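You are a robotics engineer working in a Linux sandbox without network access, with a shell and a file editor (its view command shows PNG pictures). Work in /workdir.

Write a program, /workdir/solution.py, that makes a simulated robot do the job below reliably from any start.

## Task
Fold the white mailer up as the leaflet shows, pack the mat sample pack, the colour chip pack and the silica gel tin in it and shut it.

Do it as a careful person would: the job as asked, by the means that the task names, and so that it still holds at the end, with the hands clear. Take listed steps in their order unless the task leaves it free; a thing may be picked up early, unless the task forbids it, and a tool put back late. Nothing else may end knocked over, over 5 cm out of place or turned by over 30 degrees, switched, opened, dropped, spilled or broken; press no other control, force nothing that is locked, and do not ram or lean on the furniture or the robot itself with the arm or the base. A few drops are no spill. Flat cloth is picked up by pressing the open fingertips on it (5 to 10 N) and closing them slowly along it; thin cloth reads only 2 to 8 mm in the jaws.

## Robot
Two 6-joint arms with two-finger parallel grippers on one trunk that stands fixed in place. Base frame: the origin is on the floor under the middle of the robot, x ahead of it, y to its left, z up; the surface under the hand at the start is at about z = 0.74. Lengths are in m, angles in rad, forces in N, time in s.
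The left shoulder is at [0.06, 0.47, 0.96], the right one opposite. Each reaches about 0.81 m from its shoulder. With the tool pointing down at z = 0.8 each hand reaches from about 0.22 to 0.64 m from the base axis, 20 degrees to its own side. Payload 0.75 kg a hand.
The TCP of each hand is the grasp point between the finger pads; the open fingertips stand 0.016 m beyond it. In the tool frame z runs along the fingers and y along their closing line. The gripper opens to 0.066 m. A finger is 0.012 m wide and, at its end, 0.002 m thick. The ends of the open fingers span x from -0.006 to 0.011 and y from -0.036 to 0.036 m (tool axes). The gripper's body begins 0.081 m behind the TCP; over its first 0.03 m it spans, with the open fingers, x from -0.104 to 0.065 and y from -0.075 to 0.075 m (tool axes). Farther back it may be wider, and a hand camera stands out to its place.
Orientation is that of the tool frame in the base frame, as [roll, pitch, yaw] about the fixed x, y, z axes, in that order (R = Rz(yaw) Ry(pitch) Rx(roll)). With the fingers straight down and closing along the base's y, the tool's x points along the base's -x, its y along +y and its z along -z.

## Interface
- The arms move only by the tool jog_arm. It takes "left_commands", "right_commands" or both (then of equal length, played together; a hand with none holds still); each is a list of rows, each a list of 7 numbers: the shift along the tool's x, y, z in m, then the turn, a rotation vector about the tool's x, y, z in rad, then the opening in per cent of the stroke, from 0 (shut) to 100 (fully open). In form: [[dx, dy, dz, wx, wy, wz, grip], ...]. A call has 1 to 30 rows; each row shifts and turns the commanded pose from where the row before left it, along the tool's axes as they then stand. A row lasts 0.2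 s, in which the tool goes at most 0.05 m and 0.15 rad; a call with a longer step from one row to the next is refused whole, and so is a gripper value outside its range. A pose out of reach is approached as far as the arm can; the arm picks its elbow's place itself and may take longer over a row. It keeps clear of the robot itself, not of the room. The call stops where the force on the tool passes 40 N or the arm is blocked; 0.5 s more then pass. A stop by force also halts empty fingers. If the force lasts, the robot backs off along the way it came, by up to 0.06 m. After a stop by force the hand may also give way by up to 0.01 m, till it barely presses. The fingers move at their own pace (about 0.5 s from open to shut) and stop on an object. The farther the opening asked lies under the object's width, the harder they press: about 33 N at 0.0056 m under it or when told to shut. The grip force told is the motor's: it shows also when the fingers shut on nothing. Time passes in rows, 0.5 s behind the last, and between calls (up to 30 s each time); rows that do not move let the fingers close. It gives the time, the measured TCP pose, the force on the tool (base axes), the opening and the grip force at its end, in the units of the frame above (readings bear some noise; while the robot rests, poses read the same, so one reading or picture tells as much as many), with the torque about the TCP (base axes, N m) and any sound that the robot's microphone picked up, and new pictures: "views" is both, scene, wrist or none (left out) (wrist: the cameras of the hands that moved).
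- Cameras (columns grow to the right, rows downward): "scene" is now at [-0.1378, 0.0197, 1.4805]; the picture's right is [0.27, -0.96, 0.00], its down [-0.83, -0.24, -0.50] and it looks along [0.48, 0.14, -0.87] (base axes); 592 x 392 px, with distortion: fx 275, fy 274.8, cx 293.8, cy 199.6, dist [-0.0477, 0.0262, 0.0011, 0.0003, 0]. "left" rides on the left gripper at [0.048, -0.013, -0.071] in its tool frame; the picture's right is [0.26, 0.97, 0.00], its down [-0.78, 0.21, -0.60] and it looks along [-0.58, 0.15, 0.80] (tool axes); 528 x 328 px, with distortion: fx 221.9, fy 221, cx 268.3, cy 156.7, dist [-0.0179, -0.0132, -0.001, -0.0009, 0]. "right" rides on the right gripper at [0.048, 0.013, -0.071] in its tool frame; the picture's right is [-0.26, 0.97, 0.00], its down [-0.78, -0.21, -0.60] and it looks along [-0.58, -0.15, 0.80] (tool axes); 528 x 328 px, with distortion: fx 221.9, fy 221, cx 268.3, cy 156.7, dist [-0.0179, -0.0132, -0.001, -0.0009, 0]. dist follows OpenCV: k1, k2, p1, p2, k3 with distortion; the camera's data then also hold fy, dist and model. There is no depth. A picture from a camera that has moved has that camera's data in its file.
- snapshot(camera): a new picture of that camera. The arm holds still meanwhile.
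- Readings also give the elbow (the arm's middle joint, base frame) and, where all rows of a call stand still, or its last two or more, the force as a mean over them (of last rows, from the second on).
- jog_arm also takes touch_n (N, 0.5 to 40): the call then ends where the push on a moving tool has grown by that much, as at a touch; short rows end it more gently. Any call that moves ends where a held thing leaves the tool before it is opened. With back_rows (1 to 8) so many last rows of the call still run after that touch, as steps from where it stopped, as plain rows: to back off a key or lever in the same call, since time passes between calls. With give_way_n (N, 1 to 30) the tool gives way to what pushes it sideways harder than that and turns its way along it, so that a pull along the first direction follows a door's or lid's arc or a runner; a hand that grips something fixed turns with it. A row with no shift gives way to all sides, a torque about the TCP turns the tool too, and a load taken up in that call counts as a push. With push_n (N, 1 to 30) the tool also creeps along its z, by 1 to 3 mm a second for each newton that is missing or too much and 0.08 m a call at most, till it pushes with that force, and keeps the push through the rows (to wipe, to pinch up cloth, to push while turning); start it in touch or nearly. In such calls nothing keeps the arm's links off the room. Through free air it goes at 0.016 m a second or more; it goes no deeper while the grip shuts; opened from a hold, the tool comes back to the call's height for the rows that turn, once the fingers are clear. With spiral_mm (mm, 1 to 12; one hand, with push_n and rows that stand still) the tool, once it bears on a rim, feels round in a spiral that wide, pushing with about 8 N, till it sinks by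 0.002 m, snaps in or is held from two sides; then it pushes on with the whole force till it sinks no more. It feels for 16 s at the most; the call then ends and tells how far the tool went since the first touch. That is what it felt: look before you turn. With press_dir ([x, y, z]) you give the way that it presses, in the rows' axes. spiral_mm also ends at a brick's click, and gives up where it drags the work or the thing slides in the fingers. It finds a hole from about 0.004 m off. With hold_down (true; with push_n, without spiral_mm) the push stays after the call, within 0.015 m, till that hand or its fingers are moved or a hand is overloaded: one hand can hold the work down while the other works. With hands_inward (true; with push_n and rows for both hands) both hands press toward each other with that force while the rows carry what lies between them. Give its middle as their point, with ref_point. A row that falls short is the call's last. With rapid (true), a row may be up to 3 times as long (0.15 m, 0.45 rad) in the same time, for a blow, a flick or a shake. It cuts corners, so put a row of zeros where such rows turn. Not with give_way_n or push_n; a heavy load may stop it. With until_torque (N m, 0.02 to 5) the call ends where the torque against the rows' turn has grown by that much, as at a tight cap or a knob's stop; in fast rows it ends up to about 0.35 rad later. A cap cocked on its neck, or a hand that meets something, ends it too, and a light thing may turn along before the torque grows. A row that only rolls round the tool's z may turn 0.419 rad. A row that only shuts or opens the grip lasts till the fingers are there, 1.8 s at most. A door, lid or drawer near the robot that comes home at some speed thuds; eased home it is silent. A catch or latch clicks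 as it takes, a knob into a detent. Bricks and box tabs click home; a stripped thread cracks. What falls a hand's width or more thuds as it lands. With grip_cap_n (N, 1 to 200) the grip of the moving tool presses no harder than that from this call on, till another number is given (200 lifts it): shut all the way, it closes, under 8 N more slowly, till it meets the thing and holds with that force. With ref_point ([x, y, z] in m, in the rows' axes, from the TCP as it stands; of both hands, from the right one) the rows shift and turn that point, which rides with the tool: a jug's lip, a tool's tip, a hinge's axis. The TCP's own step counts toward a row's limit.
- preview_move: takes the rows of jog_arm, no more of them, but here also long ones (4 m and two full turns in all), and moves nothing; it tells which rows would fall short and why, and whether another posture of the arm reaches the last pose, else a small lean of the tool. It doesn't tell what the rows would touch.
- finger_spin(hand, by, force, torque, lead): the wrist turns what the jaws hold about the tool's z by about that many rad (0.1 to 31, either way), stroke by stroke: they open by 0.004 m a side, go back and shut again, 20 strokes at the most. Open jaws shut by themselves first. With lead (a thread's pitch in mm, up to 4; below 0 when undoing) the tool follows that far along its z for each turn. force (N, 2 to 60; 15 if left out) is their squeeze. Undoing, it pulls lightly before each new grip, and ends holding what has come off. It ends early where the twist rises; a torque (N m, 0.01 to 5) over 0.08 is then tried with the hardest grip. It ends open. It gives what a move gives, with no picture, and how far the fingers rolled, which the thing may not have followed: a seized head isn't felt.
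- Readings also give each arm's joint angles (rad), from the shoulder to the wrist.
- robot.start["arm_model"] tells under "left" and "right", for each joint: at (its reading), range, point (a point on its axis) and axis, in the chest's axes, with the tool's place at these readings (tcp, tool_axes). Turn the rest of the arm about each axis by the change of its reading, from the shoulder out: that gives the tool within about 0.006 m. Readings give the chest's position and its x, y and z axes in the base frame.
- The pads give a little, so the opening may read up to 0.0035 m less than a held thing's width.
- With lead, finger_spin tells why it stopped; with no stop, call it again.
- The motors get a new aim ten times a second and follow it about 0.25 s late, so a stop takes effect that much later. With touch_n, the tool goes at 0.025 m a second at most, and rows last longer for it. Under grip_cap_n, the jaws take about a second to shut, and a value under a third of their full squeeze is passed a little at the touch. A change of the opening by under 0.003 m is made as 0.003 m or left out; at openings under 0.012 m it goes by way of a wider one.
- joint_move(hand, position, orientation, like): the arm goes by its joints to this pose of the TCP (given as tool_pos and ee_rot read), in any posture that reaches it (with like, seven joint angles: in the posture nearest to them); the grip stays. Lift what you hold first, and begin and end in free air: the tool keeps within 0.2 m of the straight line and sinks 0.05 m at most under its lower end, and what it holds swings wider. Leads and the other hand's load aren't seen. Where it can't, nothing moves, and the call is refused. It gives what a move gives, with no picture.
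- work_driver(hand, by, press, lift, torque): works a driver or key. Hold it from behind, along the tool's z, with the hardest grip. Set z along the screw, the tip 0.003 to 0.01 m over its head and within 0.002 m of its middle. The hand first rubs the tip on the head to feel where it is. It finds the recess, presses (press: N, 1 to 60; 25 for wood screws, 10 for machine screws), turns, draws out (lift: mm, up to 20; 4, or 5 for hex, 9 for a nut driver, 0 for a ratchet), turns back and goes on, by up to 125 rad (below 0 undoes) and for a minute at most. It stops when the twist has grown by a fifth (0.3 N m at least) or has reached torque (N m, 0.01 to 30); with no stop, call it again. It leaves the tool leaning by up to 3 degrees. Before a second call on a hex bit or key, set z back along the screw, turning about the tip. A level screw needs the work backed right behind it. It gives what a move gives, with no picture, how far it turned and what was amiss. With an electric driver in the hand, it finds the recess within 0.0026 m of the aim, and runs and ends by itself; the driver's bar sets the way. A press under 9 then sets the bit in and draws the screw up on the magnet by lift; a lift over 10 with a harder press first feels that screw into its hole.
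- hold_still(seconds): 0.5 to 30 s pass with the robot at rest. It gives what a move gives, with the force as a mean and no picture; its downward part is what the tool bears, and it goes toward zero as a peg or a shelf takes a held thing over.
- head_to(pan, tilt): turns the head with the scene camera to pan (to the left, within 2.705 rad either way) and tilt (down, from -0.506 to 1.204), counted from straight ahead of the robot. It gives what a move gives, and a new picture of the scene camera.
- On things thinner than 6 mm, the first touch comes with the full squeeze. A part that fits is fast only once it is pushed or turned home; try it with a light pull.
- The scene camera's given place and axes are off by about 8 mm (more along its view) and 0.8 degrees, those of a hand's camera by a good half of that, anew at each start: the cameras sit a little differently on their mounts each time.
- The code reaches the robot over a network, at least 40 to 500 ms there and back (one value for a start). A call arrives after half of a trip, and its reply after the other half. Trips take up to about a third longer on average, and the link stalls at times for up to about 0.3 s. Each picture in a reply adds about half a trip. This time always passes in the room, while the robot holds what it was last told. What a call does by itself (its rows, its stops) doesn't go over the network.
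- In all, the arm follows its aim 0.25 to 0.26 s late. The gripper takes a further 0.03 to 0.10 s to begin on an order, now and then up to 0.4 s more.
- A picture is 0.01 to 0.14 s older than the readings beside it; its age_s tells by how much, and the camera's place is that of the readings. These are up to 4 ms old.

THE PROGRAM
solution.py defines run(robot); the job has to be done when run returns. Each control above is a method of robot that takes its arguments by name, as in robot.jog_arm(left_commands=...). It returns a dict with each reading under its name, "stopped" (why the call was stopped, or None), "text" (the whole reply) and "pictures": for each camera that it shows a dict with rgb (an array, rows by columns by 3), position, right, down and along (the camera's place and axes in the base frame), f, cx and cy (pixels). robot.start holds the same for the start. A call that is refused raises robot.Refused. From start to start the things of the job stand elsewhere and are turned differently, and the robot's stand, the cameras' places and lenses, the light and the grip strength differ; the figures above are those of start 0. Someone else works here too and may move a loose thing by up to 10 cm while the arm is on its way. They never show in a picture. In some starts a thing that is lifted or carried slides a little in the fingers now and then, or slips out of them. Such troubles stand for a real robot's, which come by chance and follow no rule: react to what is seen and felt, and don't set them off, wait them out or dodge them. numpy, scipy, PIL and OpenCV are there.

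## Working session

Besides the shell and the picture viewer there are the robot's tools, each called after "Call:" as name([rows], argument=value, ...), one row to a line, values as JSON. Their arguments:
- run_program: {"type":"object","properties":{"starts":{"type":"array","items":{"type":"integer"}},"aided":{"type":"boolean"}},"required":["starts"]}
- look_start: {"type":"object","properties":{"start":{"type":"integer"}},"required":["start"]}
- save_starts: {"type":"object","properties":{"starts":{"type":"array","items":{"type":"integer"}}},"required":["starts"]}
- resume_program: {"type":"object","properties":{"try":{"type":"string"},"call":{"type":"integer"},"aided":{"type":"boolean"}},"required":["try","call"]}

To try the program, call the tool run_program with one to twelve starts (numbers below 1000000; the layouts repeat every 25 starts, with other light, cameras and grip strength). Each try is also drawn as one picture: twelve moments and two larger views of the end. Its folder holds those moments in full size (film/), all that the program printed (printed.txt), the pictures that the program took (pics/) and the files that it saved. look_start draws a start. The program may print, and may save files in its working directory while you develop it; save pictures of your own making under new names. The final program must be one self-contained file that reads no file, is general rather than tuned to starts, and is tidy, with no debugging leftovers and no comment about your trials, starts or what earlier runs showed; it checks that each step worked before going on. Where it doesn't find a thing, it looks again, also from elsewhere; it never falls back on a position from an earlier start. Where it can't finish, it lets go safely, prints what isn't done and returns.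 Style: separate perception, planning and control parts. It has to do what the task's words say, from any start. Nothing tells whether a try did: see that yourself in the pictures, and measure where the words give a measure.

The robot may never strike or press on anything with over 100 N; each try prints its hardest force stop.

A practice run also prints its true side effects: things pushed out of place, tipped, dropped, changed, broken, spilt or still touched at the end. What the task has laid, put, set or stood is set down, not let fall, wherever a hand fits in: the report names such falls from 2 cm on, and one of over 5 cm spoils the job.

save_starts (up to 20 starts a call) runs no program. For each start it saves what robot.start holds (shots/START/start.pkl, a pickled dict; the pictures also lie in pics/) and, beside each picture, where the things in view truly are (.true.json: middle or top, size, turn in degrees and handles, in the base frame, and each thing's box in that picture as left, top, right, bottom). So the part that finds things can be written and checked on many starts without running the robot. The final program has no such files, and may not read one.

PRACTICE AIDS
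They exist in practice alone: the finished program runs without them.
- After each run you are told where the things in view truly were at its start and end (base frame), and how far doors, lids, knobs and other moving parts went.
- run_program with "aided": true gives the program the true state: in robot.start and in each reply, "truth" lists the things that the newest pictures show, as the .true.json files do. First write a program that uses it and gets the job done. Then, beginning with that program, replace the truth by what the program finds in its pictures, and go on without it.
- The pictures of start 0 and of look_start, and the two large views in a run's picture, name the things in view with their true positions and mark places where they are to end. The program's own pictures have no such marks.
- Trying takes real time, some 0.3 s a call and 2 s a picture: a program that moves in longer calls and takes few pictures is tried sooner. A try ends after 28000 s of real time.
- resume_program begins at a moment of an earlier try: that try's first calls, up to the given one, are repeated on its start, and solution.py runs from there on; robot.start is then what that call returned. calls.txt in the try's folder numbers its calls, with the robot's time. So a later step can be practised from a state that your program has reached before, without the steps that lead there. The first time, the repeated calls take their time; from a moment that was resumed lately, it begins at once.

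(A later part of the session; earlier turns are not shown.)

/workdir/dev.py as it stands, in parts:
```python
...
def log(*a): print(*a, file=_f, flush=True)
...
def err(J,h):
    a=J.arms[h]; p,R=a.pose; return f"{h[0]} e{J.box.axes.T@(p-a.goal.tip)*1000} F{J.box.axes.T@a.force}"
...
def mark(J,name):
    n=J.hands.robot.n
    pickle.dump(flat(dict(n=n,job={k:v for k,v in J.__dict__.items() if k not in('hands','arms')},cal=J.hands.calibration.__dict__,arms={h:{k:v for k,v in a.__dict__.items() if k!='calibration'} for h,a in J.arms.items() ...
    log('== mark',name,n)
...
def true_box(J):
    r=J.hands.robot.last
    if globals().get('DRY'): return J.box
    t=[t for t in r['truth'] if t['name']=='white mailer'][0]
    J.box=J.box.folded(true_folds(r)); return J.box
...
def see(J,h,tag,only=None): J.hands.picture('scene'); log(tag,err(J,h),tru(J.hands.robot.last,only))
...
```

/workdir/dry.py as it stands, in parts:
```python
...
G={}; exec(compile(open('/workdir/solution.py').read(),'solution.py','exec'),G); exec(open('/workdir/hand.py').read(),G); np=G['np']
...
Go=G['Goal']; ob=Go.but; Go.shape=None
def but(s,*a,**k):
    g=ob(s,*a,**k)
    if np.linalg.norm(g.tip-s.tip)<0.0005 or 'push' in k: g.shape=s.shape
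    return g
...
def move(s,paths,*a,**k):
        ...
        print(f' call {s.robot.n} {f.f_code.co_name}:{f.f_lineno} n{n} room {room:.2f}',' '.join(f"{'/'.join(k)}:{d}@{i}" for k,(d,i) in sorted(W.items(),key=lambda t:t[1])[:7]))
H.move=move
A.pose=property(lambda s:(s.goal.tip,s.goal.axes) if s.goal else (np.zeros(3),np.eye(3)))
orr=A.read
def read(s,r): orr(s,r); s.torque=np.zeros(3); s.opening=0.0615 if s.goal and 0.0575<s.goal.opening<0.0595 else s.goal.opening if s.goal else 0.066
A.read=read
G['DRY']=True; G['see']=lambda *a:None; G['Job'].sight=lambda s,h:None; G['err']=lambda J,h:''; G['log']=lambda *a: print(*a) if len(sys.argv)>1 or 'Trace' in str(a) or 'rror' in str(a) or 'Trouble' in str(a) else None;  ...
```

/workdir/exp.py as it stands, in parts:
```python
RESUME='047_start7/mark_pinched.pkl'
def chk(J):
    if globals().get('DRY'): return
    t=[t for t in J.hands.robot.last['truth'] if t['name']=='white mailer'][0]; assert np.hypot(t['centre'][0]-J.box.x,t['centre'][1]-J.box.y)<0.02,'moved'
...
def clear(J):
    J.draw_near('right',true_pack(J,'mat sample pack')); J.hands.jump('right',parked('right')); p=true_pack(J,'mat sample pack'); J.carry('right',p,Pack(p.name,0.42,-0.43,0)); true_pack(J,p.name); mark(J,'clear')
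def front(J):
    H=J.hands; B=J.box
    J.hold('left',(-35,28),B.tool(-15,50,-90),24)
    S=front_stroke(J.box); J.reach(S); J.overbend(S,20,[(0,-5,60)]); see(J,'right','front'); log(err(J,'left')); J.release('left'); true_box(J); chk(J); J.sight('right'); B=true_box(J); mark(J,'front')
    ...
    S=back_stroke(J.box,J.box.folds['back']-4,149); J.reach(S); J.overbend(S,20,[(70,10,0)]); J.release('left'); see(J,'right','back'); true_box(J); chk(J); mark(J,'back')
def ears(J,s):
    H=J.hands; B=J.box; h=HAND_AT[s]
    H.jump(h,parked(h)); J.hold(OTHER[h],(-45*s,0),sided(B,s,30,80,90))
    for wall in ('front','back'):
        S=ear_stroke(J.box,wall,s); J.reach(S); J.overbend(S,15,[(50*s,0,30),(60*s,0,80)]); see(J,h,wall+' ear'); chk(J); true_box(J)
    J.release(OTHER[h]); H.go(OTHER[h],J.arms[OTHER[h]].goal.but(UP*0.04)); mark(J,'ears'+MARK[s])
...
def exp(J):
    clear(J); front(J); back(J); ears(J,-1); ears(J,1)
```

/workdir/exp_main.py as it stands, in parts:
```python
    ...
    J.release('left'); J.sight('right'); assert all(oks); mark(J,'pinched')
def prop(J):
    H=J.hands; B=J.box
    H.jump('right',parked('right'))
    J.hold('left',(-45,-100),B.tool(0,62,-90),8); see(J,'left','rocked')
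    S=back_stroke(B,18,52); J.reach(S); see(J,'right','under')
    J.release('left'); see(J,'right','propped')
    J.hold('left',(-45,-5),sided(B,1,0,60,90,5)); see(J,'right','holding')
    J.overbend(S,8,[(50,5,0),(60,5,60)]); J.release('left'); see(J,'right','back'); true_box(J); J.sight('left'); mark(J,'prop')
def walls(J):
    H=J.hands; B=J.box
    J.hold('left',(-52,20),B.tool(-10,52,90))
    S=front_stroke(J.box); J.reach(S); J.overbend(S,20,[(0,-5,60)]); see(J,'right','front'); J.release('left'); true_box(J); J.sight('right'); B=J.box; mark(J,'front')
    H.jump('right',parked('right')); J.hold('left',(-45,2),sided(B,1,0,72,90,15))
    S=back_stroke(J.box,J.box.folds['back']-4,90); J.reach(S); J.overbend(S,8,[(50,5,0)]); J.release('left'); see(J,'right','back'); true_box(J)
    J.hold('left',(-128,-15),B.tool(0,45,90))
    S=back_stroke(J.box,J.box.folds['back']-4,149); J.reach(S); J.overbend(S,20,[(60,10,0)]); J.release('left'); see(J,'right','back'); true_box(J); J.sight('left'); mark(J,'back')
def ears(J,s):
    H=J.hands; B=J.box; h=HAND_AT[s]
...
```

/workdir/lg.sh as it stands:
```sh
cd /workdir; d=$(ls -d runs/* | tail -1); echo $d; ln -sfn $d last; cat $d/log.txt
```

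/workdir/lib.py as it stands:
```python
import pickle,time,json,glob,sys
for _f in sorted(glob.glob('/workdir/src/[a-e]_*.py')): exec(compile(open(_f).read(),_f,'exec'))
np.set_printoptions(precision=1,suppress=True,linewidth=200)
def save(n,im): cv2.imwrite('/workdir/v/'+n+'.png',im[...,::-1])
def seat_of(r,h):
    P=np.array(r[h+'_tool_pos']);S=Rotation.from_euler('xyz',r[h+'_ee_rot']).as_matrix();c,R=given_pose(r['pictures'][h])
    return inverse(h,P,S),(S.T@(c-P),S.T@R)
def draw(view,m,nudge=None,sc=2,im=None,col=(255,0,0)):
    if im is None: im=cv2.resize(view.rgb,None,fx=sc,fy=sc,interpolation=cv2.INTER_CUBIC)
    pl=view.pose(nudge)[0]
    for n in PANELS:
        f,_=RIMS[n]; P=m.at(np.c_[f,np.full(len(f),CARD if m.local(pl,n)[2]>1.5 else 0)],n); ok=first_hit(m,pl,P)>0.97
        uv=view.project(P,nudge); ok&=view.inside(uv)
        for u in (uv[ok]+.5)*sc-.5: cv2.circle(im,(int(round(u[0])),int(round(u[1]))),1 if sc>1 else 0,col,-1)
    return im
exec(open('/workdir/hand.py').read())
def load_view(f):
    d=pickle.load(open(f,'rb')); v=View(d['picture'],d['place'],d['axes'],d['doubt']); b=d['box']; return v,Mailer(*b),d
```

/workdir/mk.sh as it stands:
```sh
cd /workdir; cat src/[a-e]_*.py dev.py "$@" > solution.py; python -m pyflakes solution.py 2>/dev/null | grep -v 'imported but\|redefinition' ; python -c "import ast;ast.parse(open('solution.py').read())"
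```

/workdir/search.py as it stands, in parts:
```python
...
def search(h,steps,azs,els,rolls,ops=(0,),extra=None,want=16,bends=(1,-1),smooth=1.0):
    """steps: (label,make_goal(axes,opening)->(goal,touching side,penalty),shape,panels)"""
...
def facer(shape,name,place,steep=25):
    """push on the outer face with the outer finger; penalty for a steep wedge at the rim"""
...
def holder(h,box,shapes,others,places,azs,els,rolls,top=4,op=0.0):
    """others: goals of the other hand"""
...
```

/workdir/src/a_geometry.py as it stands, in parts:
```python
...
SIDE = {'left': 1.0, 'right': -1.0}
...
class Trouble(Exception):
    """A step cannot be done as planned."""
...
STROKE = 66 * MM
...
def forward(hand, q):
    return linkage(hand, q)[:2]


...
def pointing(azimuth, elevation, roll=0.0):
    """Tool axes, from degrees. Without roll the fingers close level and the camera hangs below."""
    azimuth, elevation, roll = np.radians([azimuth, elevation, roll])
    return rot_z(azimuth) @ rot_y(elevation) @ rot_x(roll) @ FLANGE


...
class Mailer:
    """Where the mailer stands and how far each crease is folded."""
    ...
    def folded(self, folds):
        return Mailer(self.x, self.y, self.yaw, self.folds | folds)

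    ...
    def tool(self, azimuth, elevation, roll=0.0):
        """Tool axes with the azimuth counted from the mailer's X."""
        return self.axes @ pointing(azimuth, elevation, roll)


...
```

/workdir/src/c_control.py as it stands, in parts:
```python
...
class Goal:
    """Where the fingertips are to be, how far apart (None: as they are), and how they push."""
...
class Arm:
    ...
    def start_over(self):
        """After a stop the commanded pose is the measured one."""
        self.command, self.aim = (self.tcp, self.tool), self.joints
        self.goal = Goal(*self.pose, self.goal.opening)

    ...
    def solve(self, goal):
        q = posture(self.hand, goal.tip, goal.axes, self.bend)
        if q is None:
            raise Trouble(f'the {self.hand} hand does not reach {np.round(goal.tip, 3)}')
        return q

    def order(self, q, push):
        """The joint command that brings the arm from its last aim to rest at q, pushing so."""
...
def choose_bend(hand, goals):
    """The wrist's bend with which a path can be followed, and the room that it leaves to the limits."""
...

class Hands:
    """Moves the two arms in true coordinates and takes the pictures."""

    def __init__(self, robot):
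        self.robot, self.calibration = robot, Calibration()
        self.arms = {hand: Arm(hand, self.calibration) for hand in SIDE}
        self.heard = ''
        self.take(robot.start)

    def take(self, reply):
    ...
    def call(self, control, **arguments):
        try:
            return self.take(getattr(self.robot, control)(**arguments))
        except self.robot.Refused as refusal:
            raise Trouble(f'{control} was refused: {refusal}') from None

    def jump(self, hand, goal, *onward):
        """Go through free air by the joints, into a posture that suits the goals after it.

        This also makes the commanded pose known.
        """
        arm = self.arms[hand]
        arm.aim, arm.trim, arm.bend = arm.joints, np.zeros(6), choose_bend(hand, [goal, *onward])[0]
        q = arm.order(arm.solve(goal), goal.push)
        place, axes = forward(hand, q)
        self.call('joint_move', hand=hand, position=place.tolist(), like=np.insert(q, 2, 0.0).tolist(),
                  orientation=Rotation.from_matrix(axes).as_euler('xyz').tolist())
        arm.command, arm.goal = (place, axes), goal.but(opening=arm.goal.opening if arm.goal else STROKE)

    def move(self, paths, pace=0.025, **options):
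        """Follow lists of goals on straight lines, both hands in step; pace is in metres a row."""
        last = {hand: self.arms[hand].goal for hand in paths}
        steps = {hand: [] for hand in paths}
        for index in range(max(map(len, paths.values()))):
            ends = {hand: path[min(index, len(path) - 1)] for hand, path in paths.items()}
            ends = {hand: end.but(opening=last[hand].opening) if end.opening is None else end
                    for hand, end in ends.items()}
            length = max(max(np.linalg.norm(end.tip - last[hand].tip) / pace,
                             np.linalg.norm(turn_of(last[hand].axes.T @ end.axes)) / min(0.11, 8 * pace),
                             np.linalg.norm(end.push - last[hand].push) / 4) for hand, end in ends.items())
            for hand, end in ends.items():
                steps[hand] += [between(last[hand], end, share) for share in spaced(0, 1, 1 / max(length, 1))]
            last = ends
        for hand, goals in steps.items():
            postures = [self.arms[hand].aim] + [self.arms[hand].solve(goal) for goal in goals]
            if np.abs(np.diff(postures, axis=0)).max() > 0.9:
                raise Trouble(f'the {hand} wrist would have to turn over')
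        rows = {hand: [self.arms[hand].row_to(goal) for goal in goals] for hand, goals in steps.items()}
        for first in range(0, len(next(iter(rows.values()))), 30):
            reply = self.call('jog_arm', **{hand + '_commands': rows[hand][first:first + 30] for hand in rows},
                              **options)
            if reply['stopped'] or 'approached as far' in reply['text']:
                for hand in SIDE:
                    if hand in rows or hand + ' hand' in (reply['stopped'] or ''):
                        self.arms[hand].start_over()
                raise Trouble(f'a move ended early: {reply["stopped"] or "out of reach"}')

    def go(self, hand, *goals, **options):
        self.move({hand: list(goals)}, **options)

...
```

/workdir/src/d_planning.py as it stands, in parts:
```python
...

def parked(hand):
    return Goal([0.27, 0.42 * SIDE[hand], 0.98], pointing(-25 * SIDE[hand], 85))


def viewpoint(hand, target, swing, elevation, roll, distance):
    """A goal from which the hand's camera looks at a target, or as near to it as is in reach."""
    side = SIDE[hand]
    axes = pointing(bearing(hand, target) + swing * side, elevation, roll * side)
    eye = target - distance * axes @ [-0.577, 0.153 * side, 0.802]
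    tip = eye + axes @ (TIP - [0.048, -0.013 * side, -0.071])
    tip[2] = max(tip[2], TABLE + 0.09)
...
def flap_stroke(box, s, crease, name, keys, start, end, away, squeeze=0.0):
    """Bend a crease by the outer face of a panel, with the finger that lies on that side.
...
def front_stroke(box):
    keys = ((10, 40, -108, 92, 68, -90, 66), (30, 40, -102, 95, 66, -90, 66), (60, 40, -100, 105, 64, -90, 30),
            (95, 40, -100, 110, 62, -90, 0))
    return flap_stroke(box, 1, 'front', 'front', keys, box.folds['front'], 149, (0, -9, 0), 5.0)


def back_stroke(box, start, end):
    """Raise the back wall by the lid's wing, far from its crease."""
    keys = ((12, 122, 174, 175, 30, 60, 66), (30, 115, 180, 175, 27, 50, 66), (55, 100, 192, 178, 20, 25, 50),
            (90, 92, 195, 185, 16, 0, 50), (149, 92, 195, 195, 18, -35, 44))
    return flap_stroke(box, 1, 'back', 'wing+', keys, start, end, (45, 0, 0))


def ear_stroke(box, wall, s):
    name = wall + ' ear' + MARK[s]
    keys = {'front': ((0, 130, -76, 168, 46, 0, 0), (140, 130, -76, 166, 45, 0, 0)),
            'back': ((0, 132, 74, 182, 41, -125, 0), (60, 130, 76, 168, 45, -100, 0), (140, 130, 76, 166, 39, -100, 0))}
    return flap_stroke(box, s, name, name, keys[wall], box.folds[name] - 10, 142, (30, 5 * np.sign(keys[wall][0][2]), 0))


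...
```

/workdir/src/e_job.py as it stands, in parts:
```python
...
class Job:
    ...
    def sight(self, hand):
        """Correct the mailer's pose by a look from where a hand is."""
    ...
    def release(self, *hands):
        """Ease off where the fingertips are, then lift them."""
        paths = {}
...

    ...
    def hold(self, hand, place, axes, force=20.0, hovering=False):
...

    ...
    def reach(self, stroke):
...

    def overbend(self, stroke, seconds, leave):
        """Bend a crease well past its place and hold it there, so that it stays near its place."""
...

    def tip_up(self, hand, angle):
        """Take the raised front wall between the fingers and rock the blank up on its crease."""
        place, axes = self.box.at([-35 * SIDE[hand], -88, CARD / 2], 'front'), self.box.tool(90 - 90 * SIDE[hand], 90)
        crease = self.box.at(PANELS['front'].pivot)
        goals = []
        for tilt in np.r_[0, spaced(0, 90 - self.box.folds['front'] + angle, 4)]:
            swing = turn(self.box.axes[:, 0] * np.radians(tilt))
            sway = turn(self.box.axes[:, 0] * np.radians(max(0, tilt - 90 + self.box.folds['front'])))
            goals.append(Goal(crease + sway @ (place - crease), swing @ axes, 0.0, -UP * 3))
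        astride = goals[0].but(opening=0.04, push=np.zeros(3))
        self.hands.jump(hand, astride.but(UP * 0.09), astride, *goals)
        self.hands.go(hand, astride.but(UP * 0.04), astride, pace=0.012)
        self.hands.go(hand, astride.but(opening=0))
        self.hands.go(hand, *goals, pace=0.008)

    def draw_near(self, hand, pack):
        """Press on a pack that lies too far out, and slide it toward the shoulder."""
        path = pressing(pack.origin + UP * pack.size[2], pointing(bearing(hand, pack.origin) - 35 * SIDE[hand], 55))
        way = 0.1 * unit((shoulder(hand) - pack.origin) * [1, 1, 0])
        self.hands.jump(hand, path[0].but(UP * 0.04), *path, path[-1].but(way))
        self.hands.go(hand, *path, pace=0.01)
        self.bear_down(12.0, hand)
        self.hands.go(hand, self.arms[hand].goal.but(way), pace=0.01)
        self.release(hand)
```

```bash
cd /workdir; sh lg.sh
```

```text
runs/049_start7
[0.621, -0.254, 0.748] 118.0
[0.533, -0.287, 0.748] 119.0
  grip (0, 0, 0) 0.0542 r e[ 0.2 -0.6 -1.2] F[0.  2.2 7.1]
[0.424, -0.427, 0.748] 0.0
== mark clear 174
held front r e[-3.7 -5.1 10.1] F[ 14.8 -15.6  22.4] box [449.  13. 741.] -78 t0 front=78 inner-=16 outer-=1
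   ! 188 stopped in row 7 (left hand): the force on the tool passed its limit at 40 N (the readings are from after the stop); the commanded pose is now the measured one
 log(err(J,'left')); J.release('left'); true_box(J); chk(J); J.sight('right'); B=true_box(J); mark(J,'front')
                                       ~~~~~~~~~~^^^^^^^^^^^^^^^^^^
  File "solution.py", line 1188, in overbend
    self.hands.go(stroke.hand, *back, *[back[-1].but(self.box.axes @ shift * MM) for shift in leave], pace=0.015)
    ~~~~~~~~~~~~~^^^^^^^^^^^^^^^^^^^^^^^^^^^^^^^^^^^^^^^^^^^^^^^^^^^^^^^^^^^^^^^^^^^^^^^^^^^^^^^^^^^^^^^^^^^^^^^^
  File "solution.py", line 739, in go
    self.move({hand: list(goals)}, **options)
    ~~~~~~~~~^^^^^^^^^^^^^^^^^^^^^^^^^^^^^^^^
  File "solution.py", line 736, in move
    raise Trouble(f'a move ended early: {reply["stopped"] or "out of reach"}')
<run_path>.Trouble: a move ended early: stopped in row 7 (left hand): the force on the tool passed its limit at 40 N (the readings are from after the stop); the commanded pose is now the measured one

calls 188 time 46
```

```bash
cd /workdir; python - <<'E'
p='/workdir/src/d_planning.py'; s=open(p).read()
s=s.replace("(60, 40, -100, 105, 64, -90, 30),\n            (95, 40, -100, 110, 62, -90, 0))","(60, 40, -100, 100, 64, -90, 45),\n            (95, 40, -100, 105, 62, -90, 38))")
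open(p,'w').write(s)
p='/workdir/exp.py'; s=open(p).read()
s=s.replace("047_start7/mark_pinched","049_start7/mark_clear").replace("    clear(J); front(J)","    front(J)")
open(p,'w').write(s)
E
sh mk.sh exp.py; python dry.py | grep -v 'pinch_up.*tip/\|bear_down\|release' | sed -n 1,4p
```

```text
 call 181 reach:1178 n9 room 0.46 r/rail/deck:3@8
 call 182 reach:1180 n2 room 0.45 r/rail/deck:5@0
 call 190 tip_up:1220 n1 room 0.36 l/fing/front:-2@0
 call 191 tip_up:1221 n7 room 0.36 l/fing/front:-4@4 l/tip/front:-3@4
```

Call:
resume_program(try="049_start7", call=174, aided=true)

```text
start 7: the program ran to its end; ended at 550 s after 80 calls; force stops 2, the hardest at 40 N; side effects: sm box is still touched; picture: runs/050_start7/film.png
truly, at the start (base frame, m): white mailer middle [0.354, 0.041, 0.741], turned -92.0 degrees; mat sample pack middle [0.621, -0.254, 0.748], turned 118.0 degrees; white mailer inside top [0.358, 0.041, 0.743], turned -92.0 degrees; colour chip pack middle [0.417, 0.331, 0.748], turned -97.0 degrees; silica gel tin middle [0.554, 0.305, 0.748], turned -56.0 degrees; white mailer left inner wall middle [0.36, 0.237, 0.741], turned to 0.0 degrees (shut 90.0, open 0.0); white mailer right front ear middle [0.269, -0.075, 0.741], turned to -0.0 degrees (shut 90.0, open 0.0); white mailer right outer wall middle [0.351, -0.088, 0.741], turned to -0.0 degrees (shut 90.0, open 0.0); white mailer left wall top middle [0.359, 0.204, 0.741], turned to 0.0 degrees (shut 90.0, open 0.0); white mailer right wall top middle [0.35, -0.122, 0.741], turned to 0.0 degrees (shut 90.0, open 0.0); white mailer right inner wall middle [0.349, -0.155, 0.741], turned to 0.0 degrees (shut 90.0, open 0.0); white mailer front wall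 middle [0.272, 0.043, 0.741], turned to -0.0 degrees (shut 90.0, open 0.0); white mailer left back ear middle [0.439, 0.156, 0.741], turned to 0.0 degrees (shut 90.0, open 0.0); white mailer left outer wall middle [0.358, 0.17, 0.741], turned to -0.0 degrees (shut 90.0, open 0.0); white mailer left lid wing middle [0.522, 0.145, 0.741], turned to 0.0 degrees (shut 90.0, open 0.0); white mailer right back ear middle [0.433, -0.079, 0.741], turned to 0.0 degrees (shut 90.0, open 0.0)
truly, at the end (base frame, m): white mailer middle [0.426, 0.007, 0.741], turned -86.0 degrees; mat sample pack middle [0.424, -0.427, 0.748], turned 0.0 degrees; white mailer inside top [0.43, 0.007, 0.743], turned -86.0 degrees; colour chip pack middle [0.417, 0.331, 0.748], turned -97.0 degrees; silica gel tin middle [0.554, 0.305, 0.748], turned -56.0 degrees; white mailer front wall middle [0.366, 0.002, 0.771], turned to 74.8 degrees (shut 90.0, open 0.0); white mailer right front ear middle [0.374, -0.115, 0.77], turned to -0.6 degrees (shut 90.0, open 0.0); white mailer right outer wall middle [0.435, -0.122, 0.742], turned to 0.0 degrees (shut 90.0, open 0.0); white mailer back wall middle [0.509, 0.013, 0.741], turned to -0.0 degrees (shut 90.0, open 0.0); white mailer right wall top middle [0.438, -0.156, 0.742], turned to 0.4 degrees (shut 90.0, open 0.0); white mailer right back ear middle [0.516, -0.105, 0.742], turned to 0.0 degrees (shut 90.0, open 0.0); white mailer left inner wall middle [0.412, 0.201, 0.751], turned to 16.7 degrees (shut 90.0, open 0.0); white mailer left front ear middle [0.381, 0.099, 0.776], turned to 89.0 degrees (shut 90.0, open 0.0); white mailer left back ear middle [0.499, 0.13, 0.742], turned to 0.2 degrees (shut 90.0, open 0.0); white mailer right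 inner wall middle [0.44, -0.187, 0.75], turned to 16.5 degrees (shut 90.0, open 0.0); white mailer left wall top middle [0.414, 0.169, 0.742], turned to 0.7 degrees (shut 90.0, open 0.0)
truly, parts that move: white mailer left inner wall turns from 90 (shut) to 0 (open) degrees: 0 at the start, 0 to 16.8 on the way, 16.7 at the end; white mailer right front ear turns from 90 (shut) to 0 (open) degrees: -0 at the start, -13.4 to -0 on the way, -0.6 at the end; white mailer right outer wall turns from 90 (shut) to 0 (open) degrees: -0 at the start, -0 to 0.1 on the way, 0 at the end; white mailer left wall top turns from 90 (shut) to 0 (open) degrees: 0 at the start, 0 to 0.7 on the way, 0.7 at the end; white mailer right wall top turns from 90 (shut) to 0 (open) degrees: 0 at the start, 0 to 0.6 on the way, 0.4 at the end; white mailer right inner wall turns from 90 (shut) to 0 (open) degrees: 0 at the start, 0 to 16.6 on the way, 16.5 at the end; white mailer front wall turns from 90 (shut) to 0 (open) degrees: -0 at the start, -0 to 141.3 on the way, 74.8 at the end; white mailer left back ear turns from 90 (shut) to 0 (open) degrees: 0 at the start, 0 to 0.3 on the way, 0.2 at the end
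```

```bash
cd /workdir; sh lg.sh
```

```text
runs/050_start7
held front r e[-2.1 -2.   1.1] F[ 5.  -6.5  5.8] box [420.   3. 741.] -90 t0 front=141 frontE+=-13 frontE-=-13
front r e[ 1.1  2.6 -0.8] F[-0.5  0.2 -2.3] box [420.   3. 741.] -90 t0 front=84 inner-=17
l e[-0.6  1.5 -0.4] F[ 0.9  1.3 18.5]
   sight 125/195 d(-0.2,-4.7,0.1)
== mark front 192
rocked l e[ 1.6 -1.9 -0.6] F[4.9 1.  1.3] box [415.   3. 742.] -90 t0 front=68 inner-=17
under r e[-1.1 -0.6  0.9] F[ 2.6 -5.5  1.2] box [416.   5. 742.] -89 t0 front=68 wing+=-1
propped r e[-1.1  0.2  1. ] F[ 1.8 -4.9  2.2] box [416.   5. 742.] -89 t0 front=68
holding r e[-1.5  1.1  0.9] F[ 0.8 -2.   1.3] box [416.   4. 741.] -89 t0 front=68 inner-=17
held back r e[-2.2 -3.   1.6] F[-0.6  1.5 -2.1] box [416.   4. 741.] -89 t0 front=68 inner-=17
back r e[1.4 1.4 0.1] F[-1.3  4.  -2.4] box [416.   5. 742.] -89 t0 front=68 inner-=17
== mark prop 217
held back r e[ 2.  -7.6 19.1] F[-0.6 -0.3  0.4] box [426.   7. 742.] -86 t0 front=68 inner+=17 inner-=17
back r e[ 4.2  2.7 11.2] F[-0.9  3.6 -2.8] box [426.   7. 742.] -86 t0 front=68 inner+=17 inner-=17
== mark back 236
held front ear- l e[ 0.2  2.8 -0.5] F[-1.9  0.1  1.3] box [426.   7. 741.] -86 t0 front=75 frontE-=149 inner-=17
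front ear l e[-0.4  2.4 -1.8] F[ 1.3  2.2 -1.9] box [426.   7. 741.] -86 t0 front=75 frontE-=89 inner+=16 inner-=17
   ! 253 stopped (left hand): the force on the tool passed its limit at 40 N (the readings are from after the stop); the commanded pose is now the measured one
   ! 254 stopped in row 5 (left hand): the force on the tool passed its limit at 40 N (the readings are from after the stop); the commanded pose is now the measured one
exp
    front(J); back(J); ears(J,-1); ears(J,1)
                       ~~~~^^^^^^
  File "solution.py", line 1326, in ears
    S=ear_stroke(J.box,wall,s); J.reach(S); J.overbend(S,15,[(50*s,0,30),(60*s,0,80)]); see(J,h,wall+' ear'); chk(J); true_box(J)
                                ~~~~~~~^^^
  File "solution.py", line 1178, in reach
    self.hands.go(stroke.hand, *way_in[:-1], pace=0.01)
    ~~~~~~~~~~~~~^^^^^^^^^^^^^^^^^^^^^^^^^^^^^^^^^^^^^^
  File "solution.py", line 739, in go
    self.move({hand: list(goals)}, **options)
    ~~~~~~~~~^^^^^^^^^^^^^^^^^^^^^^^^^^^^^^^^
  File "solution.py", line 736, in move
    raise Trouble(f'a move ended early: {reply["stopped"] or "out of reach"}')
<run_path>.Trouble: a move ended early: stopped in row 5 (left hand): the force on the tool passed its limit at 40 N (the readings are from after the stop); the commanded pose is now the measured one

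calls 254 time 126
```

```bash
cd /workdir
python - <<'E'
p='/workdir/src/e_job.py'; s=open(p).read()
a=s.index("    def tip_up"); b=s.index("    def draw_near")
s=s[:a]+s[b:]
open(p,'w').write(s)
p='/workdir/exp.py'; s=open(p).read()
a=s.index("def front(J)"); b=s.index("def ears(")
s=s[:a]+'''def prop(J):
    H=J.hands; B=J.box
    J.hold('left',(-45,-100),B.tool(0,62,-90),8); see(J,'left','rocked')
    S=back_stroke(B,10,76); J.reach(S); see(J,'right','under'); chk(J)
    J.release('left'); see(J,'right','propped')
    J.hold('left',(-30,-15),B.tool(30,70,90)); see(J,'right','holding')
    J.overbend(S,10,[(70,5,0),(70,5,60)]); J.release('left'); see(J,'right','back'); true_box(J); chk(J); J.sight('left'); true_box(J); mark(J,'prop')
def front(J):
    H=J.hands; B=J.box
    J.hold('left',(-35,28),B.tool(-15,50,90),24)
    S=front_stroke(J.box); J.reach(S); J.overbend(S,20,[(0,-5,60)]); see(J,'right','front'); log(err(J,'left')); J.release('left'); true_box(J); chk(J); J.sight('right'); B=true_box(J); mark(J,'front')
def back(J):
    H=J.hands; B=J.box
    H.jump('right',parked('right'))
    J.hold('left',(-145,-25),B.tool(15,52,-45),26)
    S=back_stroke(J.box,J.box.folds['back']-4,149); J.reach(S); see(J,'right','under'); J.overbend(S,20,[(70,10,0)]); J.release('left'); see(J,'right','back'); true_box(J); chk(J); mark(J,'back')
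'''+s[b:]
s=s.replace("    front(J); back(J); ears(J,-1); ears(J,1)","    prop(J); front(J); back(J); assert J.box.folds['back']>75; ears(J,-1); ears(J,1)")
open(p,'w').write(s)
E
sh mk.sh exp.py; python dry.py | grep -v 'pinch_up.*tip/\|bear_down\|release' | sed -n 1,14p
```

```text
 call 177 hold:1123 n5 room 0.43 l/tip/front:-5@4 l/fing/front:-2@4
 call 181 reach:1178 n9 room 0.21 l/tip/front:-5@0 l/fing/front:-2@0
 call 182 reach:1180 n6 room 0.16 l/tip/front:-5@0 l/fing/front:-2@0 r/fing/wing+:-1@5
 call 189 overbend:1184 n25 room 0.16 r/fing/wing+:-1@0
 call 191 overbend:1188 n21 room 0.27 r/fing/wing+:0@10
 call 195 hold:1123 n5 room 0.23 l/rail/back ear-:-2@4 l/cam/wing-:-1@4 l/cam/lid:0@4
 call 199 reach:1178 n9 room 0.46 l/rail/back ear-:-2@8 l/cam/wing-:-1@8 l/cam/lid:0@0 r/rail/deck:3@8
 call 200 reach:1180 n2 room 0.45 l/rail/back ear-:-2@1 l/cam/wing-:-1@1 l/cam/lid:0@0 r/rail/deck:5@0
 call 201 overbend:1184 n22 room 0.44 l/rail/back ear-:-2@21 l/cam/wing-:-1@21 l/cam/lid:0@0
 call 203 overbend:1188 n11 room 0.46 l/rail/back ear-:-2@10 l/cam/wing-:-1@10 l/cam/lid:0@0
 call 213 reach:1180 n6 room 0.32 r/fing/wing+:0@5
 call 215 overbend:1184 n49 room 0.32 r/fing/wing+:-2@4
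 call 227 reach:1180 n4 room 0.52 l/fing/front ear-:0@3
 call 228 overbend:1184 n23 room 0.45 l/fing/front ear-:-1@2
```

Call:
resume_program(try="049_start7", call=174, aided=true)

```text
start 7: the program ran to its end; ended at 436 s after 46 calls; force stops 0; side effects: none; picture: runs/051_start7/film.png
truly, at the start (base frame, m): white mailer middle [0.354, 0.041, 0.741], turned -92.0 degrees; mat sample pack middle [0.621, -0.254, 0.748], turned 118.0 degrees; white mailer inside top [0.358, 0.041, 0.743], turned -92.0 degrees; colour chip pack middle [0.417, 0.331, 0.748], turned -97.0 degrees; silica gel tin middle [0.554, 0.305, 0.748], turned -56.0 degrees; white mailer left inner wall middle [0.36, 0.237, 0.741], turned to 0.0 degrees (shut 90.0, open 0.0); white mailer right front ear middle [0.269, -0.075, 0.741], turned to -0.0 degrees (shut 90.0, open 0.0); white mailer right outer wall middle [0.351, -0.088, 0.741], turned to -0.0 degrees (shut 90.0, open 0.0); white mailer left wall top middle [0.359, 0.204, 0.741], turned to 0.0 degrees (shut 90.0, open 0.0); white mailer right wall top middle [0.35, -0.122, 0.741], turned to 0.0 degrees (shut 90.0, open 0.0); white mailer right inner wall middle [0.349, -0.155, 0.741], turned to 0.0 degrees (shut 90.0, open 0.0); white mailer front wall middle [0.272, 0.043, 0.741], turned to -0.0 degrees (shut 90.0, open 0.0); white mailer left back ear middle [0.439, 0.156, 0.741], turned to 0.0 degrees (shut 90.0, open 0.0); white mailer left outer wall middle [0.358, 0.17, 0.741], turned to -0.0 degrees (shut 90.0, open 0.0); white mailer left lid wing middle [0.522, 0.145, 0.741], turned to 0.0 degrees (shut 90.0, open 0.0); white mailer right back ear middle [0.433, -0.079, 0.741], turned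 to 0.0 degrees (shut 90.0, open 0.0)
truly, at the end (base frame, m): white mailer middle [0.423, 0.004, 0.746], turned -88.0 degrees; mat sample pack middle [0.424, -0.427, 0.748], turned 0.0 degrees; white mailer inside top [0.427, 0.004, 0.748], turned -88.0 degrees; colour chip pack middle [0.417, 0.331, 0.748], turned -97.0 degrees; silica gel tin middle [0.554, 0.305, 0.748], turned -56.0 degrees; white mailer front wall middle [0.37, 0.002, 0.781], turned to 83.2 degrees (shut 90.0, open 0.0); white mailer back wall middle [0.506, 0.006, 0.742], turned to 6.1 degrees (shut 90.0, open 0.0); white mailer left outer wall middle [0.419, 0.133, 0.746], turned to 0.0 degrees (shut 90.0, open 0.0); white mailer left front ear middle [0.366, 0.12, 0.78], turned to -0.8 degrees (shut 90.0, open 0.0); white mailer left back ear middle [0.501, 0.124, 0.742], turned to 0.0 degrees (shut 90.0, open 0.0); white mailer left wall top middle [0.418, 0.167, 0.746], turned to 0.1 degrees (shut 90.0, open 0.0); white mailer left inner wall middle [0.418, 0.199, 0.755], turned to 16.8 degrees (shut 90.0, open 0.0); white mailer lid middle [0.587, 0.009, 0.742], turned to -1.3 degrees (shut 90.0, open 0.0); white mailer right front ear middle [0.373, -0.116, 0.78], turned to -0.8 degrees (shut 90.0, open 0.0); white mailer right back ear middle [0.508, -0.112, 0.742], turned to 0.0 degrees (shut 90.0, open 0.0); white mailer right outer wall middle [0.427, -0.125, 0.746], turned to 0.1 degrees (shut 90.0, open 0.0)
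truly, parts that move: white mailer left inner wall turns from 90 (shut) to 0 (open) degrees: 0 at the start, 0 to 16.8 on the way, 16.8 at the end; white mailer right front ear turns from 90 (shut) to 0 (open) degrees: -0 at the start, -10.1 to -0 on the way, -0.8 at the end; white mailer right outer wall turns from 90 (shut) to 0 (open) degrees: -0 at the start, -0 to 0.1 on the way, 0.1 at the end; white mailer left wall top turns from 90 (shut) to 0 (open) degrees: 0 at the start, 0 to 0.1 on the way, 0.1 at the end; white mailer right wall top turns from 90 (shut) to 0 (open) degrees: 0 at the start, 0 to 0.6 on the way, 0.5 at the end; white mailer right inner wall turns from 90 (shut) to 0 (open) degrees: 0 at the start, 0 to 16.6 on the way, 16.6 at the end; white mailer front wall turns from 90 (shut) to 0 (open) degrees: -0 at the start, -0 to 139.7 on the way, 83.2 at the end; white mailer left back ear turns from 90 (shut) to 0 (open) degrees: 0 at the start, 0 to 0.1 on the way, 0 at the end
```

```bash
cd /workdir; sh lg.sh
```

```text
runs/051_start7
rocked l e[0. 0. 0.] F[-1.5  0.5  6.6] box [418.   2. 751.] -91 t10 front=10 inner+=17 inner-=17
under r e[-0.6 -0.3 -0.1] F[ 2.6 -5.5  2.5] box [418.   2. 751.] -91 t10 front=10
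propped r e[-0.7  0.2 -0.1] F[ 1.  -4.5  1.9] box [419.   1. 747.] -90 t6 front=12 inner+=17 wing+=1
holding r e[-0.6  1.4 -0.4] F[ 0.8 -3.1  1. ] box [420.   2. 741.] -90 t0 back=6 front=12 lid=2 wing+=9
held back r e[-2.7 -2.4  1.4] F[-1.3  3.1 -1.9] box [422.   3. 741.] -89 t0 back=6 front=12 inner-=17
back r e[2.  1.5 0.5] F[-0.6  3.5 -2.1] box [422.   3. 746.] -89 t4 back=6 front=12 inner+=17 inner-=17 wing+=31
   sight 64/152 d(-3.8,-2.9,1.1) front:20/12 back:2/6 inner+:20/17
== mark prop 200
held front r e[-3.6 -1.9  3. ] F[ 3.5 -4.8  6.3] box [422.   4. 741.] -88 t0 back=6 front=140 frontE+=-10 frontE-=-10 inner-=17 lid=-2
front r e[1.3 1.5 1.2] F[ 0.   0.4 -2.9] box [422.   4. 741.] -88 t0 back=6 front=83 frontE+=-1 frontE-=-1 inner-=17 lid=-2
l e[-1.1  0.6 -0.1] F[ 1.7  1.  19.4]
   sight 102/176 d(-1.1,-4.4,0.2) back:-1/6
== mark front 218
    ~~~~~~^^^^^^^^^^^^^^^^^^^^^^^^^^^^^^^^^^^^^^^^
  File "solution.py", line 1122, in hold
    self.hover(hand, place, axes)
    ~~~~~~~~~~^^^^^^^^^^^^^^^^^^^
  File "solution.py", line 1117, in hover
    self.hands.jump(hand, path[0].but(UP * 0.07), *path)
    ~~~~~~~~~~~~~~~^^^^^^^^^^^^^^^^^^^^^^^^^^^^^^^^^^^^^
  File "solution.py", line 706, in jump
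    self.call('joint_move', hand=hand, position=place.tolist(), like=np.insert(q, 2, 0.0).tolist(),
    ~~~~~~~~~^^^^^^^^^^^^^^^^^^^^^^^^^^^^^^^^^^^^^^^^^^^^^^^^^^^^^^^^^^^^^^^^^^^^^^^^^^^^^^^^^^^^^^
              orientation=Rotation.from_matrix(axes).as_euler('xyz').tolist())
              ^^^^^^^^^^^^^^^^^^^^^^^^^^^^^^^^^^^^^^^^^^^^^^^^^^^^^^^^^^^^^^^^
  File "solution.py", line 695, in call
    raise Trouble(f'{control} was refused: {refusal}') from None
<run_path>.Trouble: joint_move was refused: it found no way there; nothing moved

calls 219 time 55
```

```bash
cd /workdir
python - <<'E'
p='/workdir/src/c_control.py'; s=open(p).read()
a=s.index("        arm = self.arms[hand]\n        arm.aim, arm.trim"); b=s.index("    def move(self")
s=s[:a]+'''        try:
            self.swing(hand, goal, onward)
        except Refusal:
            self.swing(hand, parked(hand), ())
            self.swing(hand, goal, onward)

    def swing(self, hand, goal, onward):
        arm = self.arms[hand]
        arm.aim, arm.trim, arm.bend = arm.joints, np.zeros(6), choose_bend(hand, [goal, *onward])[0]
        q = arm.order(arm.solve(goal), goal.push)
        place, axes = forward(hand, q)
        reply = self.call('joint_move', hand=hand, position=place.tolist(), like=np.insert(q, 2, 0.0).tolist(),
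                          orientation=Rotation.from_matrix(axes).as_euler('xyz').tolist())
        arm.command, arm.goal = (place, axes), goal.but(opening=arm.goal.opening if arm.goal else STROKE)
        self.check(reply, [hand])

    def check(self, reply, moved):
        if reply['stopped'] or 'approached as far' in reply['text']:
            for hand in SIDE:
                if hand in moved or hand + ' hand' in (reply['stopped'] or ''):
                    self.arms[hand].start_over()
            raise Trouble(f'a move ended early: {reply["stopped"] or "out of reach"}')

'''+s[b:]
a=s.index("            if reply['stopped'] or 'approached as far' in reply['text']:\n                for hand in SIDE:\n                    if hand in rows"); b=s.index("    def go(self")
s=s[:a]+"            self.check(reply, rows)\n\n"+s[b:]
s=s.replace("raise Trouble(f'{control} was refused: {refusal}') from None","raise Refusal(f'{control} was refused: {refusal}') from None")
s=s.replace('''class Hands:
''','''def parked(hand):
    return Goal([0.27, 0.42 * SIDE[hand], 0.98], pointing(-25 * SIDE[hand], 85))


class Refusal(Trouble):
    """The robot did not take a call, and nothing has moved."""


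class Hands:
''')
open(p,'w').write(s)
p='/workdir/src/d_planning.py'; s=open(p).read()
s=s.replace('''def parked(hand):
    return Goal([0.27, 0.42 * SIDE[hand], 0.98], pointing(-25 * SIDE[hand], 85))


''','')
open(p,'w').write(s)
p='/workdir/dry.py'; s=open(p).read()
s=s.replace("H.move=move\n",'''H.move=move
osw=H.swing
def swing(s,h,goal,onward):
    a=s.arms[h]; q0=a.aim if a.goal is not None else None; osw(s,h,goal,onward)
    if q0 is None: return
    W={}; q1=a.aim; o=s.arms[G['OTHER'][h]].goal
    for i,t in enumerate(np.linspace(0,1,14)):
        p,R=G['forward'](h,q0+t*(q1-q0)); g=Go(p+R@G['TIP'],R,a.goal.opening)
        for key,d in G['clearance'](h,g,JOB[0].box).items():
            if d<20 and d<W.get(key,(99,))[0]: W[key]=(round(d),i)
        if o is not None:
            d,kk=G['hand_gap'](*((g,o) if h=='left' else (o,g)))
            if d<35 and d<W.get(('gap',),(99,))[0]: W['gap',]=(d,i)
    if W: f=sys._getframe(2); print(f' JUMP {s.robot.n} {h} {f.f_code.co_name}:{f.f_lineno}',' '.join(f"{'/'.join(k)}:{d}@{i}" for k,(d,i) in sorted(W.items(),key=lambda t:t[1])[:5]))
H.swing=swing
A.joints=property(lambda s:s.aim if s.aim is not None else s.q)
''')
open(p,'w').write(s)
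E
cat > t.py <<'E'
exec(open('lib.py').read()); exec(open('search.py').read())
B=Mailer(0.415,0,-np.pi/2,{'inner+':17,'inner-':17,'front':15})
for pl in ((72,178),(72,155)):
  steps=[]
  for f in (9,20,35,50,75,100,125,149):
    sh=B.folded({'back':f,'wing+':36 if f<25 else 22,'front':15 if f<40 else 85})
    steps.append((f,facer(sh,'lid',pl),sh,('lid','wing+') if f<25 else ('lid',)))
  search('right',steps,range(150,211,10),range(0,41,8),range(-90,91,15),(66,44),bends=(1,-1))
E
time python t.py
```

```text
bend 1 cost 39.7 9: (160, 32, 75, 66) c13 p0.4 q5 0.6 | 20: (170, 24, 60, 66) c21 p0.2 q5 0.9 | 35: (180, 16, 60, 66) c0 p0.0 q5 1.1 | 50: (190, 16, 45, 66) c0 p0.0 q5 1.3 | 75: (210, 32, 15, 66) c11 p0.0 q5 1.5 | 100: (210, 40, 0, 66) c13 p0.0 q5 1.3 | 125: (210, 40, 0, 66) c11 p0.0 q5 1.1 | 149: (210, 40, 0, 66) c9 p0.0 q5 1.0
bend -1 cost 39.7 9: (160, 32, 75, 66) c13 p0.4 q5 -0.6 | 20: (170, 24, 60, 66) c21 p0.2 q5 -0.9 | 35: (180, 16, 60, 66) c0 p0.0 q5 -1.1 | 50: (190, 16, 45, 66) c0 p0.0 q5 -1.3 | 75: (210, 32, 15, 66) c11 p0.0 q5 -1.5 | 100: (210, 40, 0, 66) c13 p0.0 q5 -1.3 | 125: (210, 40, 0, 66) c11 p0.0 q5 -1.1 | 149: (210, 40, 0, 66) c9 p0.0 q5 -1.0
bend 1 cost 41.5 9: (160, 32, 75, 66) c9 p0.4 q5 0.6 | 20: (170, 24, 75, 66) c20 p0.2 q5 0.8 | 35: (180, 24, 60, 66) c-0 p0.1 q5 1.0 | 50: (190, 16, 45, 66) c1 p0.0 q5 1.2 | 75: (210, 32, 15, 66) c11 p0.0 q5 1.4 | 100: (210, 40, 0, 66) c13 p0.0 q5 1.3 | 125: (210, 40, 15, 66) c10 p0.0 q5 1.2 | 149: (210, 40, 15, 66) c10 p0.0 q5 1.1
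bend -1 cost 41.5 9: (160, 32, 75, 66) c9 p0.4 q5 -0.6 | 20: (170, 24, 75, 66) c20 p0.2 q5 -0.8 | 35: (180, 24, 60, 66) c-0 p0.1 q5 -1.0 | 50: (190, 16, 45, 66) c1 p0.0 q5 -1.2 | 75: (210, 32, 15, 66) c11 p0.0 q5 -1.4 | 100: (210, 40, 0, 66) c13 p0.0 q5 -1.3 | 125: (210, 40, 15, 66) c10 p0.0 q5 -1.2 | 149: (210, 40, 15, 66) c10 p0.0 q5 -1.1
real	0m20.728s
user	0m39.165s
sys	0m0.383s
```

```bash
cd /workdir; python - <<'E'
p='/workdir/src/d_planning.py'; s=open(p).read()
a=s.index('    """Raise the back wall by'); b=s.index("def ear_stroke")
s=s[:a]+'''    """Raise the back wall by the lid, with the fingers astride its wing."""
    keys = ((9, 72, 178, 165, 30, 70, 66), (20, 72, 178, 170, 24, 60, 66), (35, 72, 178, 180, 18, 58, 66),
            (50, 72, 178, 188, 16, 45, 66), (75, 72, 178, 200, 26, 20, 66), (100, 70, 178, 205, 34, 5, 66),
            (149, 70, 178, 205, 36, 0, 66))
    return flap_stroke(box, 1, 'back', 'lid', keys, start, end, (85, 0, 0))


'''+s[b:]
open(p,'w').write(s)
E
cat > t.py <<'E'
exec(open('lib.py').read()); exec(open('search.py').read())
for bk in (38,46):
  B=Mailer(0.415,0,-np.pi/2,{'inner+':17,'inner-':17,'front':15,'back':bk,'wing+':22})
  S=front_stroke(B); sh=[B.folded({'front':f}) for f in (15,60,90,115,143)]
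  holder('left',B,sh,S.goals[::3],[(x,y) for x in(-50,-35) for y in (20,30,40)],range(-45,16,10),range(44,75,6),list(range(45,136,15))+list(range(-135,-44,15)),top=4)
E
time python t.py
```

```text
  hold (np.float64(20.1), 19, 22, (-50, 30), (-15, 62, 105))
  hold (np.float64(17.2), 16, 22, (-50, 40), (15, 74, -105))
  hold (np.float64(17.1), 16, 16, (-35, 30), (5, 74, -105))
  hold (np.float64(16.4), 15, 16, (-50, 20), (-25, 62, 75))
  hold (np.float64(17.0), 16, 19, (-50, 30), (-5, 62, 105))
  hold (np.float64(16.0), 15, 15, (-50, 40), (5, 62, 135))
  hold (np.float64(13.6), 14, 12, (-35, 30), (-5, 62, 105))
  hold (np.float64(12.0), 11, 12, (-35, 40), (15, 68, -135))
real	0m13.970s
user	0m24.928s
sys	0m0.201s
```

```bash
cd /workdir; sed -i "s/J.hold('left',(-35,28),B.tool(-15,50,90),24)/J.hold('left',(-50,30),B.tool(-8,62,105),26)/; s/back_stroke(B,10,76)/back_stroke(B,9,74)/; s/\[(70,5,0),(70,5,60)\]/[(90,5,0),(90,5,60)]/; s/\[(70,10,0)\]/[(90,10,0),(90,10,50)]/" exp.py; sh mk.sh exp.py; python dry.py | grep -v 'pinch_up.*tip/\|bear_down\|release' | grep -v 'ear.:-*[01]@[0-9]*$'
```

```text
 call 177 hold:1139 n5 room 0.43 l/tip/front:-5@4 l/fing/front:-2@4
 call 181 reach:1194 n9 room 0.25 l/tip/front:-5@0 l/fing/front:-2@0
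 call 182 reach:1196 n11 room 0.15 r/fing/wing+:-9@6 l/tip/front:-5@0 l/fing/front:-2@0
 call 190 overbend:1200 n31 room 0.15 r/fing/wing+:-12@8
 call 192 overbend:1204 n22 room 0.19 r/fing/wing+:-12@10
 JUMP 199 right reach:1193 tip/wing+:8@1 fing/wing+:18@2 gap:33@10
 call 200 reach:1194 n9 room 0.46 r/rail/deck:3@8
 call 201 reach:1196 n2 room 0.45 r/rail/deck:5@0
 call 214 reach:1196 n11 room 0.21 r/fing/wing+:-7@10
 call 216 overbend:1200 n38 room 0.21 r/fing/wing+:-7@0
 JUMP 221 right hover:1133 rail/tuck:-15@9 fing/wing+:-12@8 fing/lid:-10@9 fing/tuck:-7@9 tip/wing+:-6@5
 JUMP 241 right ears:1327 rail/tuck:12@1
 JUMP 242 left hover:1133 d405/tuck:-10@9 rail/tuck:-3@10 rail/lid:17@10
```

Call:
resume_program(try="049_start7", call=174, aided=true)

```text
start 7: the program ran to its end; ended at 540 s after 74 calls; force stops 0; side effects: sm box left front ear is still touched; sm box right dust is still touched; sm box left side is still touched; sm box left inner is still touched; picture: runs/052_start7/film.png
truly, at the start (base frame, m): white mailer middle [0.354, 0.041, 0.741], turned -92.0 degrees; mat sample pack middle [0.621, -0.254, 0.748], turned 118.0 degrees; white mailer inside top [0.358, 0.041, 0.743], turned -92.0 degrees; colour chip pack middle [0.417, 0.331, 0.748], turned -97.0 degrees; silica gel tin middle [0.554, 0.305, 0.748], turned -56.0 degrees; white mailer left inner wall middle [0.36, 0.237, 0.741], turned to 0.0 degrees (shut 90.0, open 0.0); white mailer right front ear middle [0.269, -0.075, 0.741], turned to -0.0 degrees (shut 90.0, open 0.0); white mailer right outer wall middle [0.351, -0.088, 0.741], turned to -0.0 degrees (shut 90.0, open 0.0); white mailer left wall top middle [0.359, 0.204, 0.741],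 turned to 0.0 degrees (shut 90.0, open 0.0); white mailer right wall top middle [0.35, -0.122, 0.741], turned to 0.0 degrees (shut 90.0, open 0.0); white mailer right inner wall middle [0.349, -0.155, 0.741], turned to 0.0 degrees (shut 90.0, open 0.0); white mailer front wall middle [0.272, 0.043, 0.741], turned to -0.0 degrees (shut 90.0, open 0.0); white mailer left back ear middle [0.439, 0.156, 0.741], turned to 0.0 degrees (shut 90.0, open 0.0); white mailer left outer wall middle [0.358, 0.17, 0.741], turned to -0.0 degrees (shut 90.0, open 0.0); white mailer left lid wing middle [0.522, 0.145, 0.741], turned to 0.0 degrees (shut 90.0, open 0.0); white mailer right back ear middle [0.433, -0.079, 0.741], turned to 0.0 degrees (shut 90.0, open 0.0)
truly, at the end (base frame, m): white mailer middle [0.277, 0.006, 0.757], turned -48.0 degrees; mat sample pack middle [0.424, -0.427, 0.748], turned 0.0 degrees; white mailer inside top [0.28, 0.009, 0.757], turned -48.0 degrees; colour chip pack middle [0.417, 0.331, 0.748], turned -97.0 degrees; silica gel tin middle [0.554, 0.305, 0.748], turned -56.0 degrees; white mailer right lid wing middle [0.416, -0.014, 0.788], turned to 19.8 degrees (shut 90.0, open 0.0); white mailer right back ear middle [0.415, -0.028, 0.742], turned to 1.7 degrees (shut 90.0, open 0.0); white mailer right outer wall middle [0.364, -0.089, 0.757], turned to 2.6 degrees (shut 90.0, open 0.0); white mailer right wall top middle [0.387, -0.114, 0.758], turned to 1.2 degrees (shut 90.0, open 0.0); white mailer right inner wall middle [0.41, -0.135, 0.768], turned to 16.6 degrees (shut 90.0, open 0.0); white mailer left lid wing middle [0.275, 0.152, 0.792], turned to 1.4 degrees (shut 90.0, open 0.0); white mailer right front ear middle [0.321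, -0.113, 0.798], turned to -0.7 degrees (shut 90.0, open 0.0); white mailer lid middle [0.349, 0.071, 0.791], turned to 106.6 degrees (shut 90.0, open 0.0); white mailer tuck flap middle [0.333, 0.056, 0.866], turned to 0.7 degrees (shut 90.0, open 0.0); white mailer back wall middle [0.337, 0.061, 0.742], turned to 15.4 degrees (shut 90.0, open 0.0); white mailer left back ear middle [0.257, 0.147, 0.743], turned to -0.8 degrees (shut 90.0, open 0.0)
truly, parts that move: white mailer left inner wall turns from 90 (shut) to 0 (open) degrees: 0 at the start, 0 to 16.8 on the way, 16.8 at the end; white mailer right front ear turns from 90 (shut) to 0 (open) degrees: -0 at the start, -12.8 to -0 on the way, -0.7 at the end; white mailer right outer wall turns from 90 (shut) to 0 (open) degrees: -0 at the start, -0 to 2.6 on the way, 2.6 at the end; white mailer left wall top turns from 90 (shut) to 0 (open) degrees: 0 at the start, 0 to 1.2 on the way, 1.2 at the end; white mailer right wall top turns from 90 (shut) to 0 (open) degrees: 0 at the start, 0 to 1.2 on the way, 1.2 at the end; white mailer right inner wall turns from 90 (shut) to 0 (open) degrees: 0 at the start, 0 to 16.6 on the way, 16.6 at the end; white mailer front wall turns from 90 (shut) to 0 (open) degrees: -0 at the start, -0 to 141 on the way, 82.2 at the end; white mailer left back ear turns from 90 (shut) to 0 (open) degrees: 0 at the start, -8.6 to 0.1 on the way, -0.8 at the end
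```

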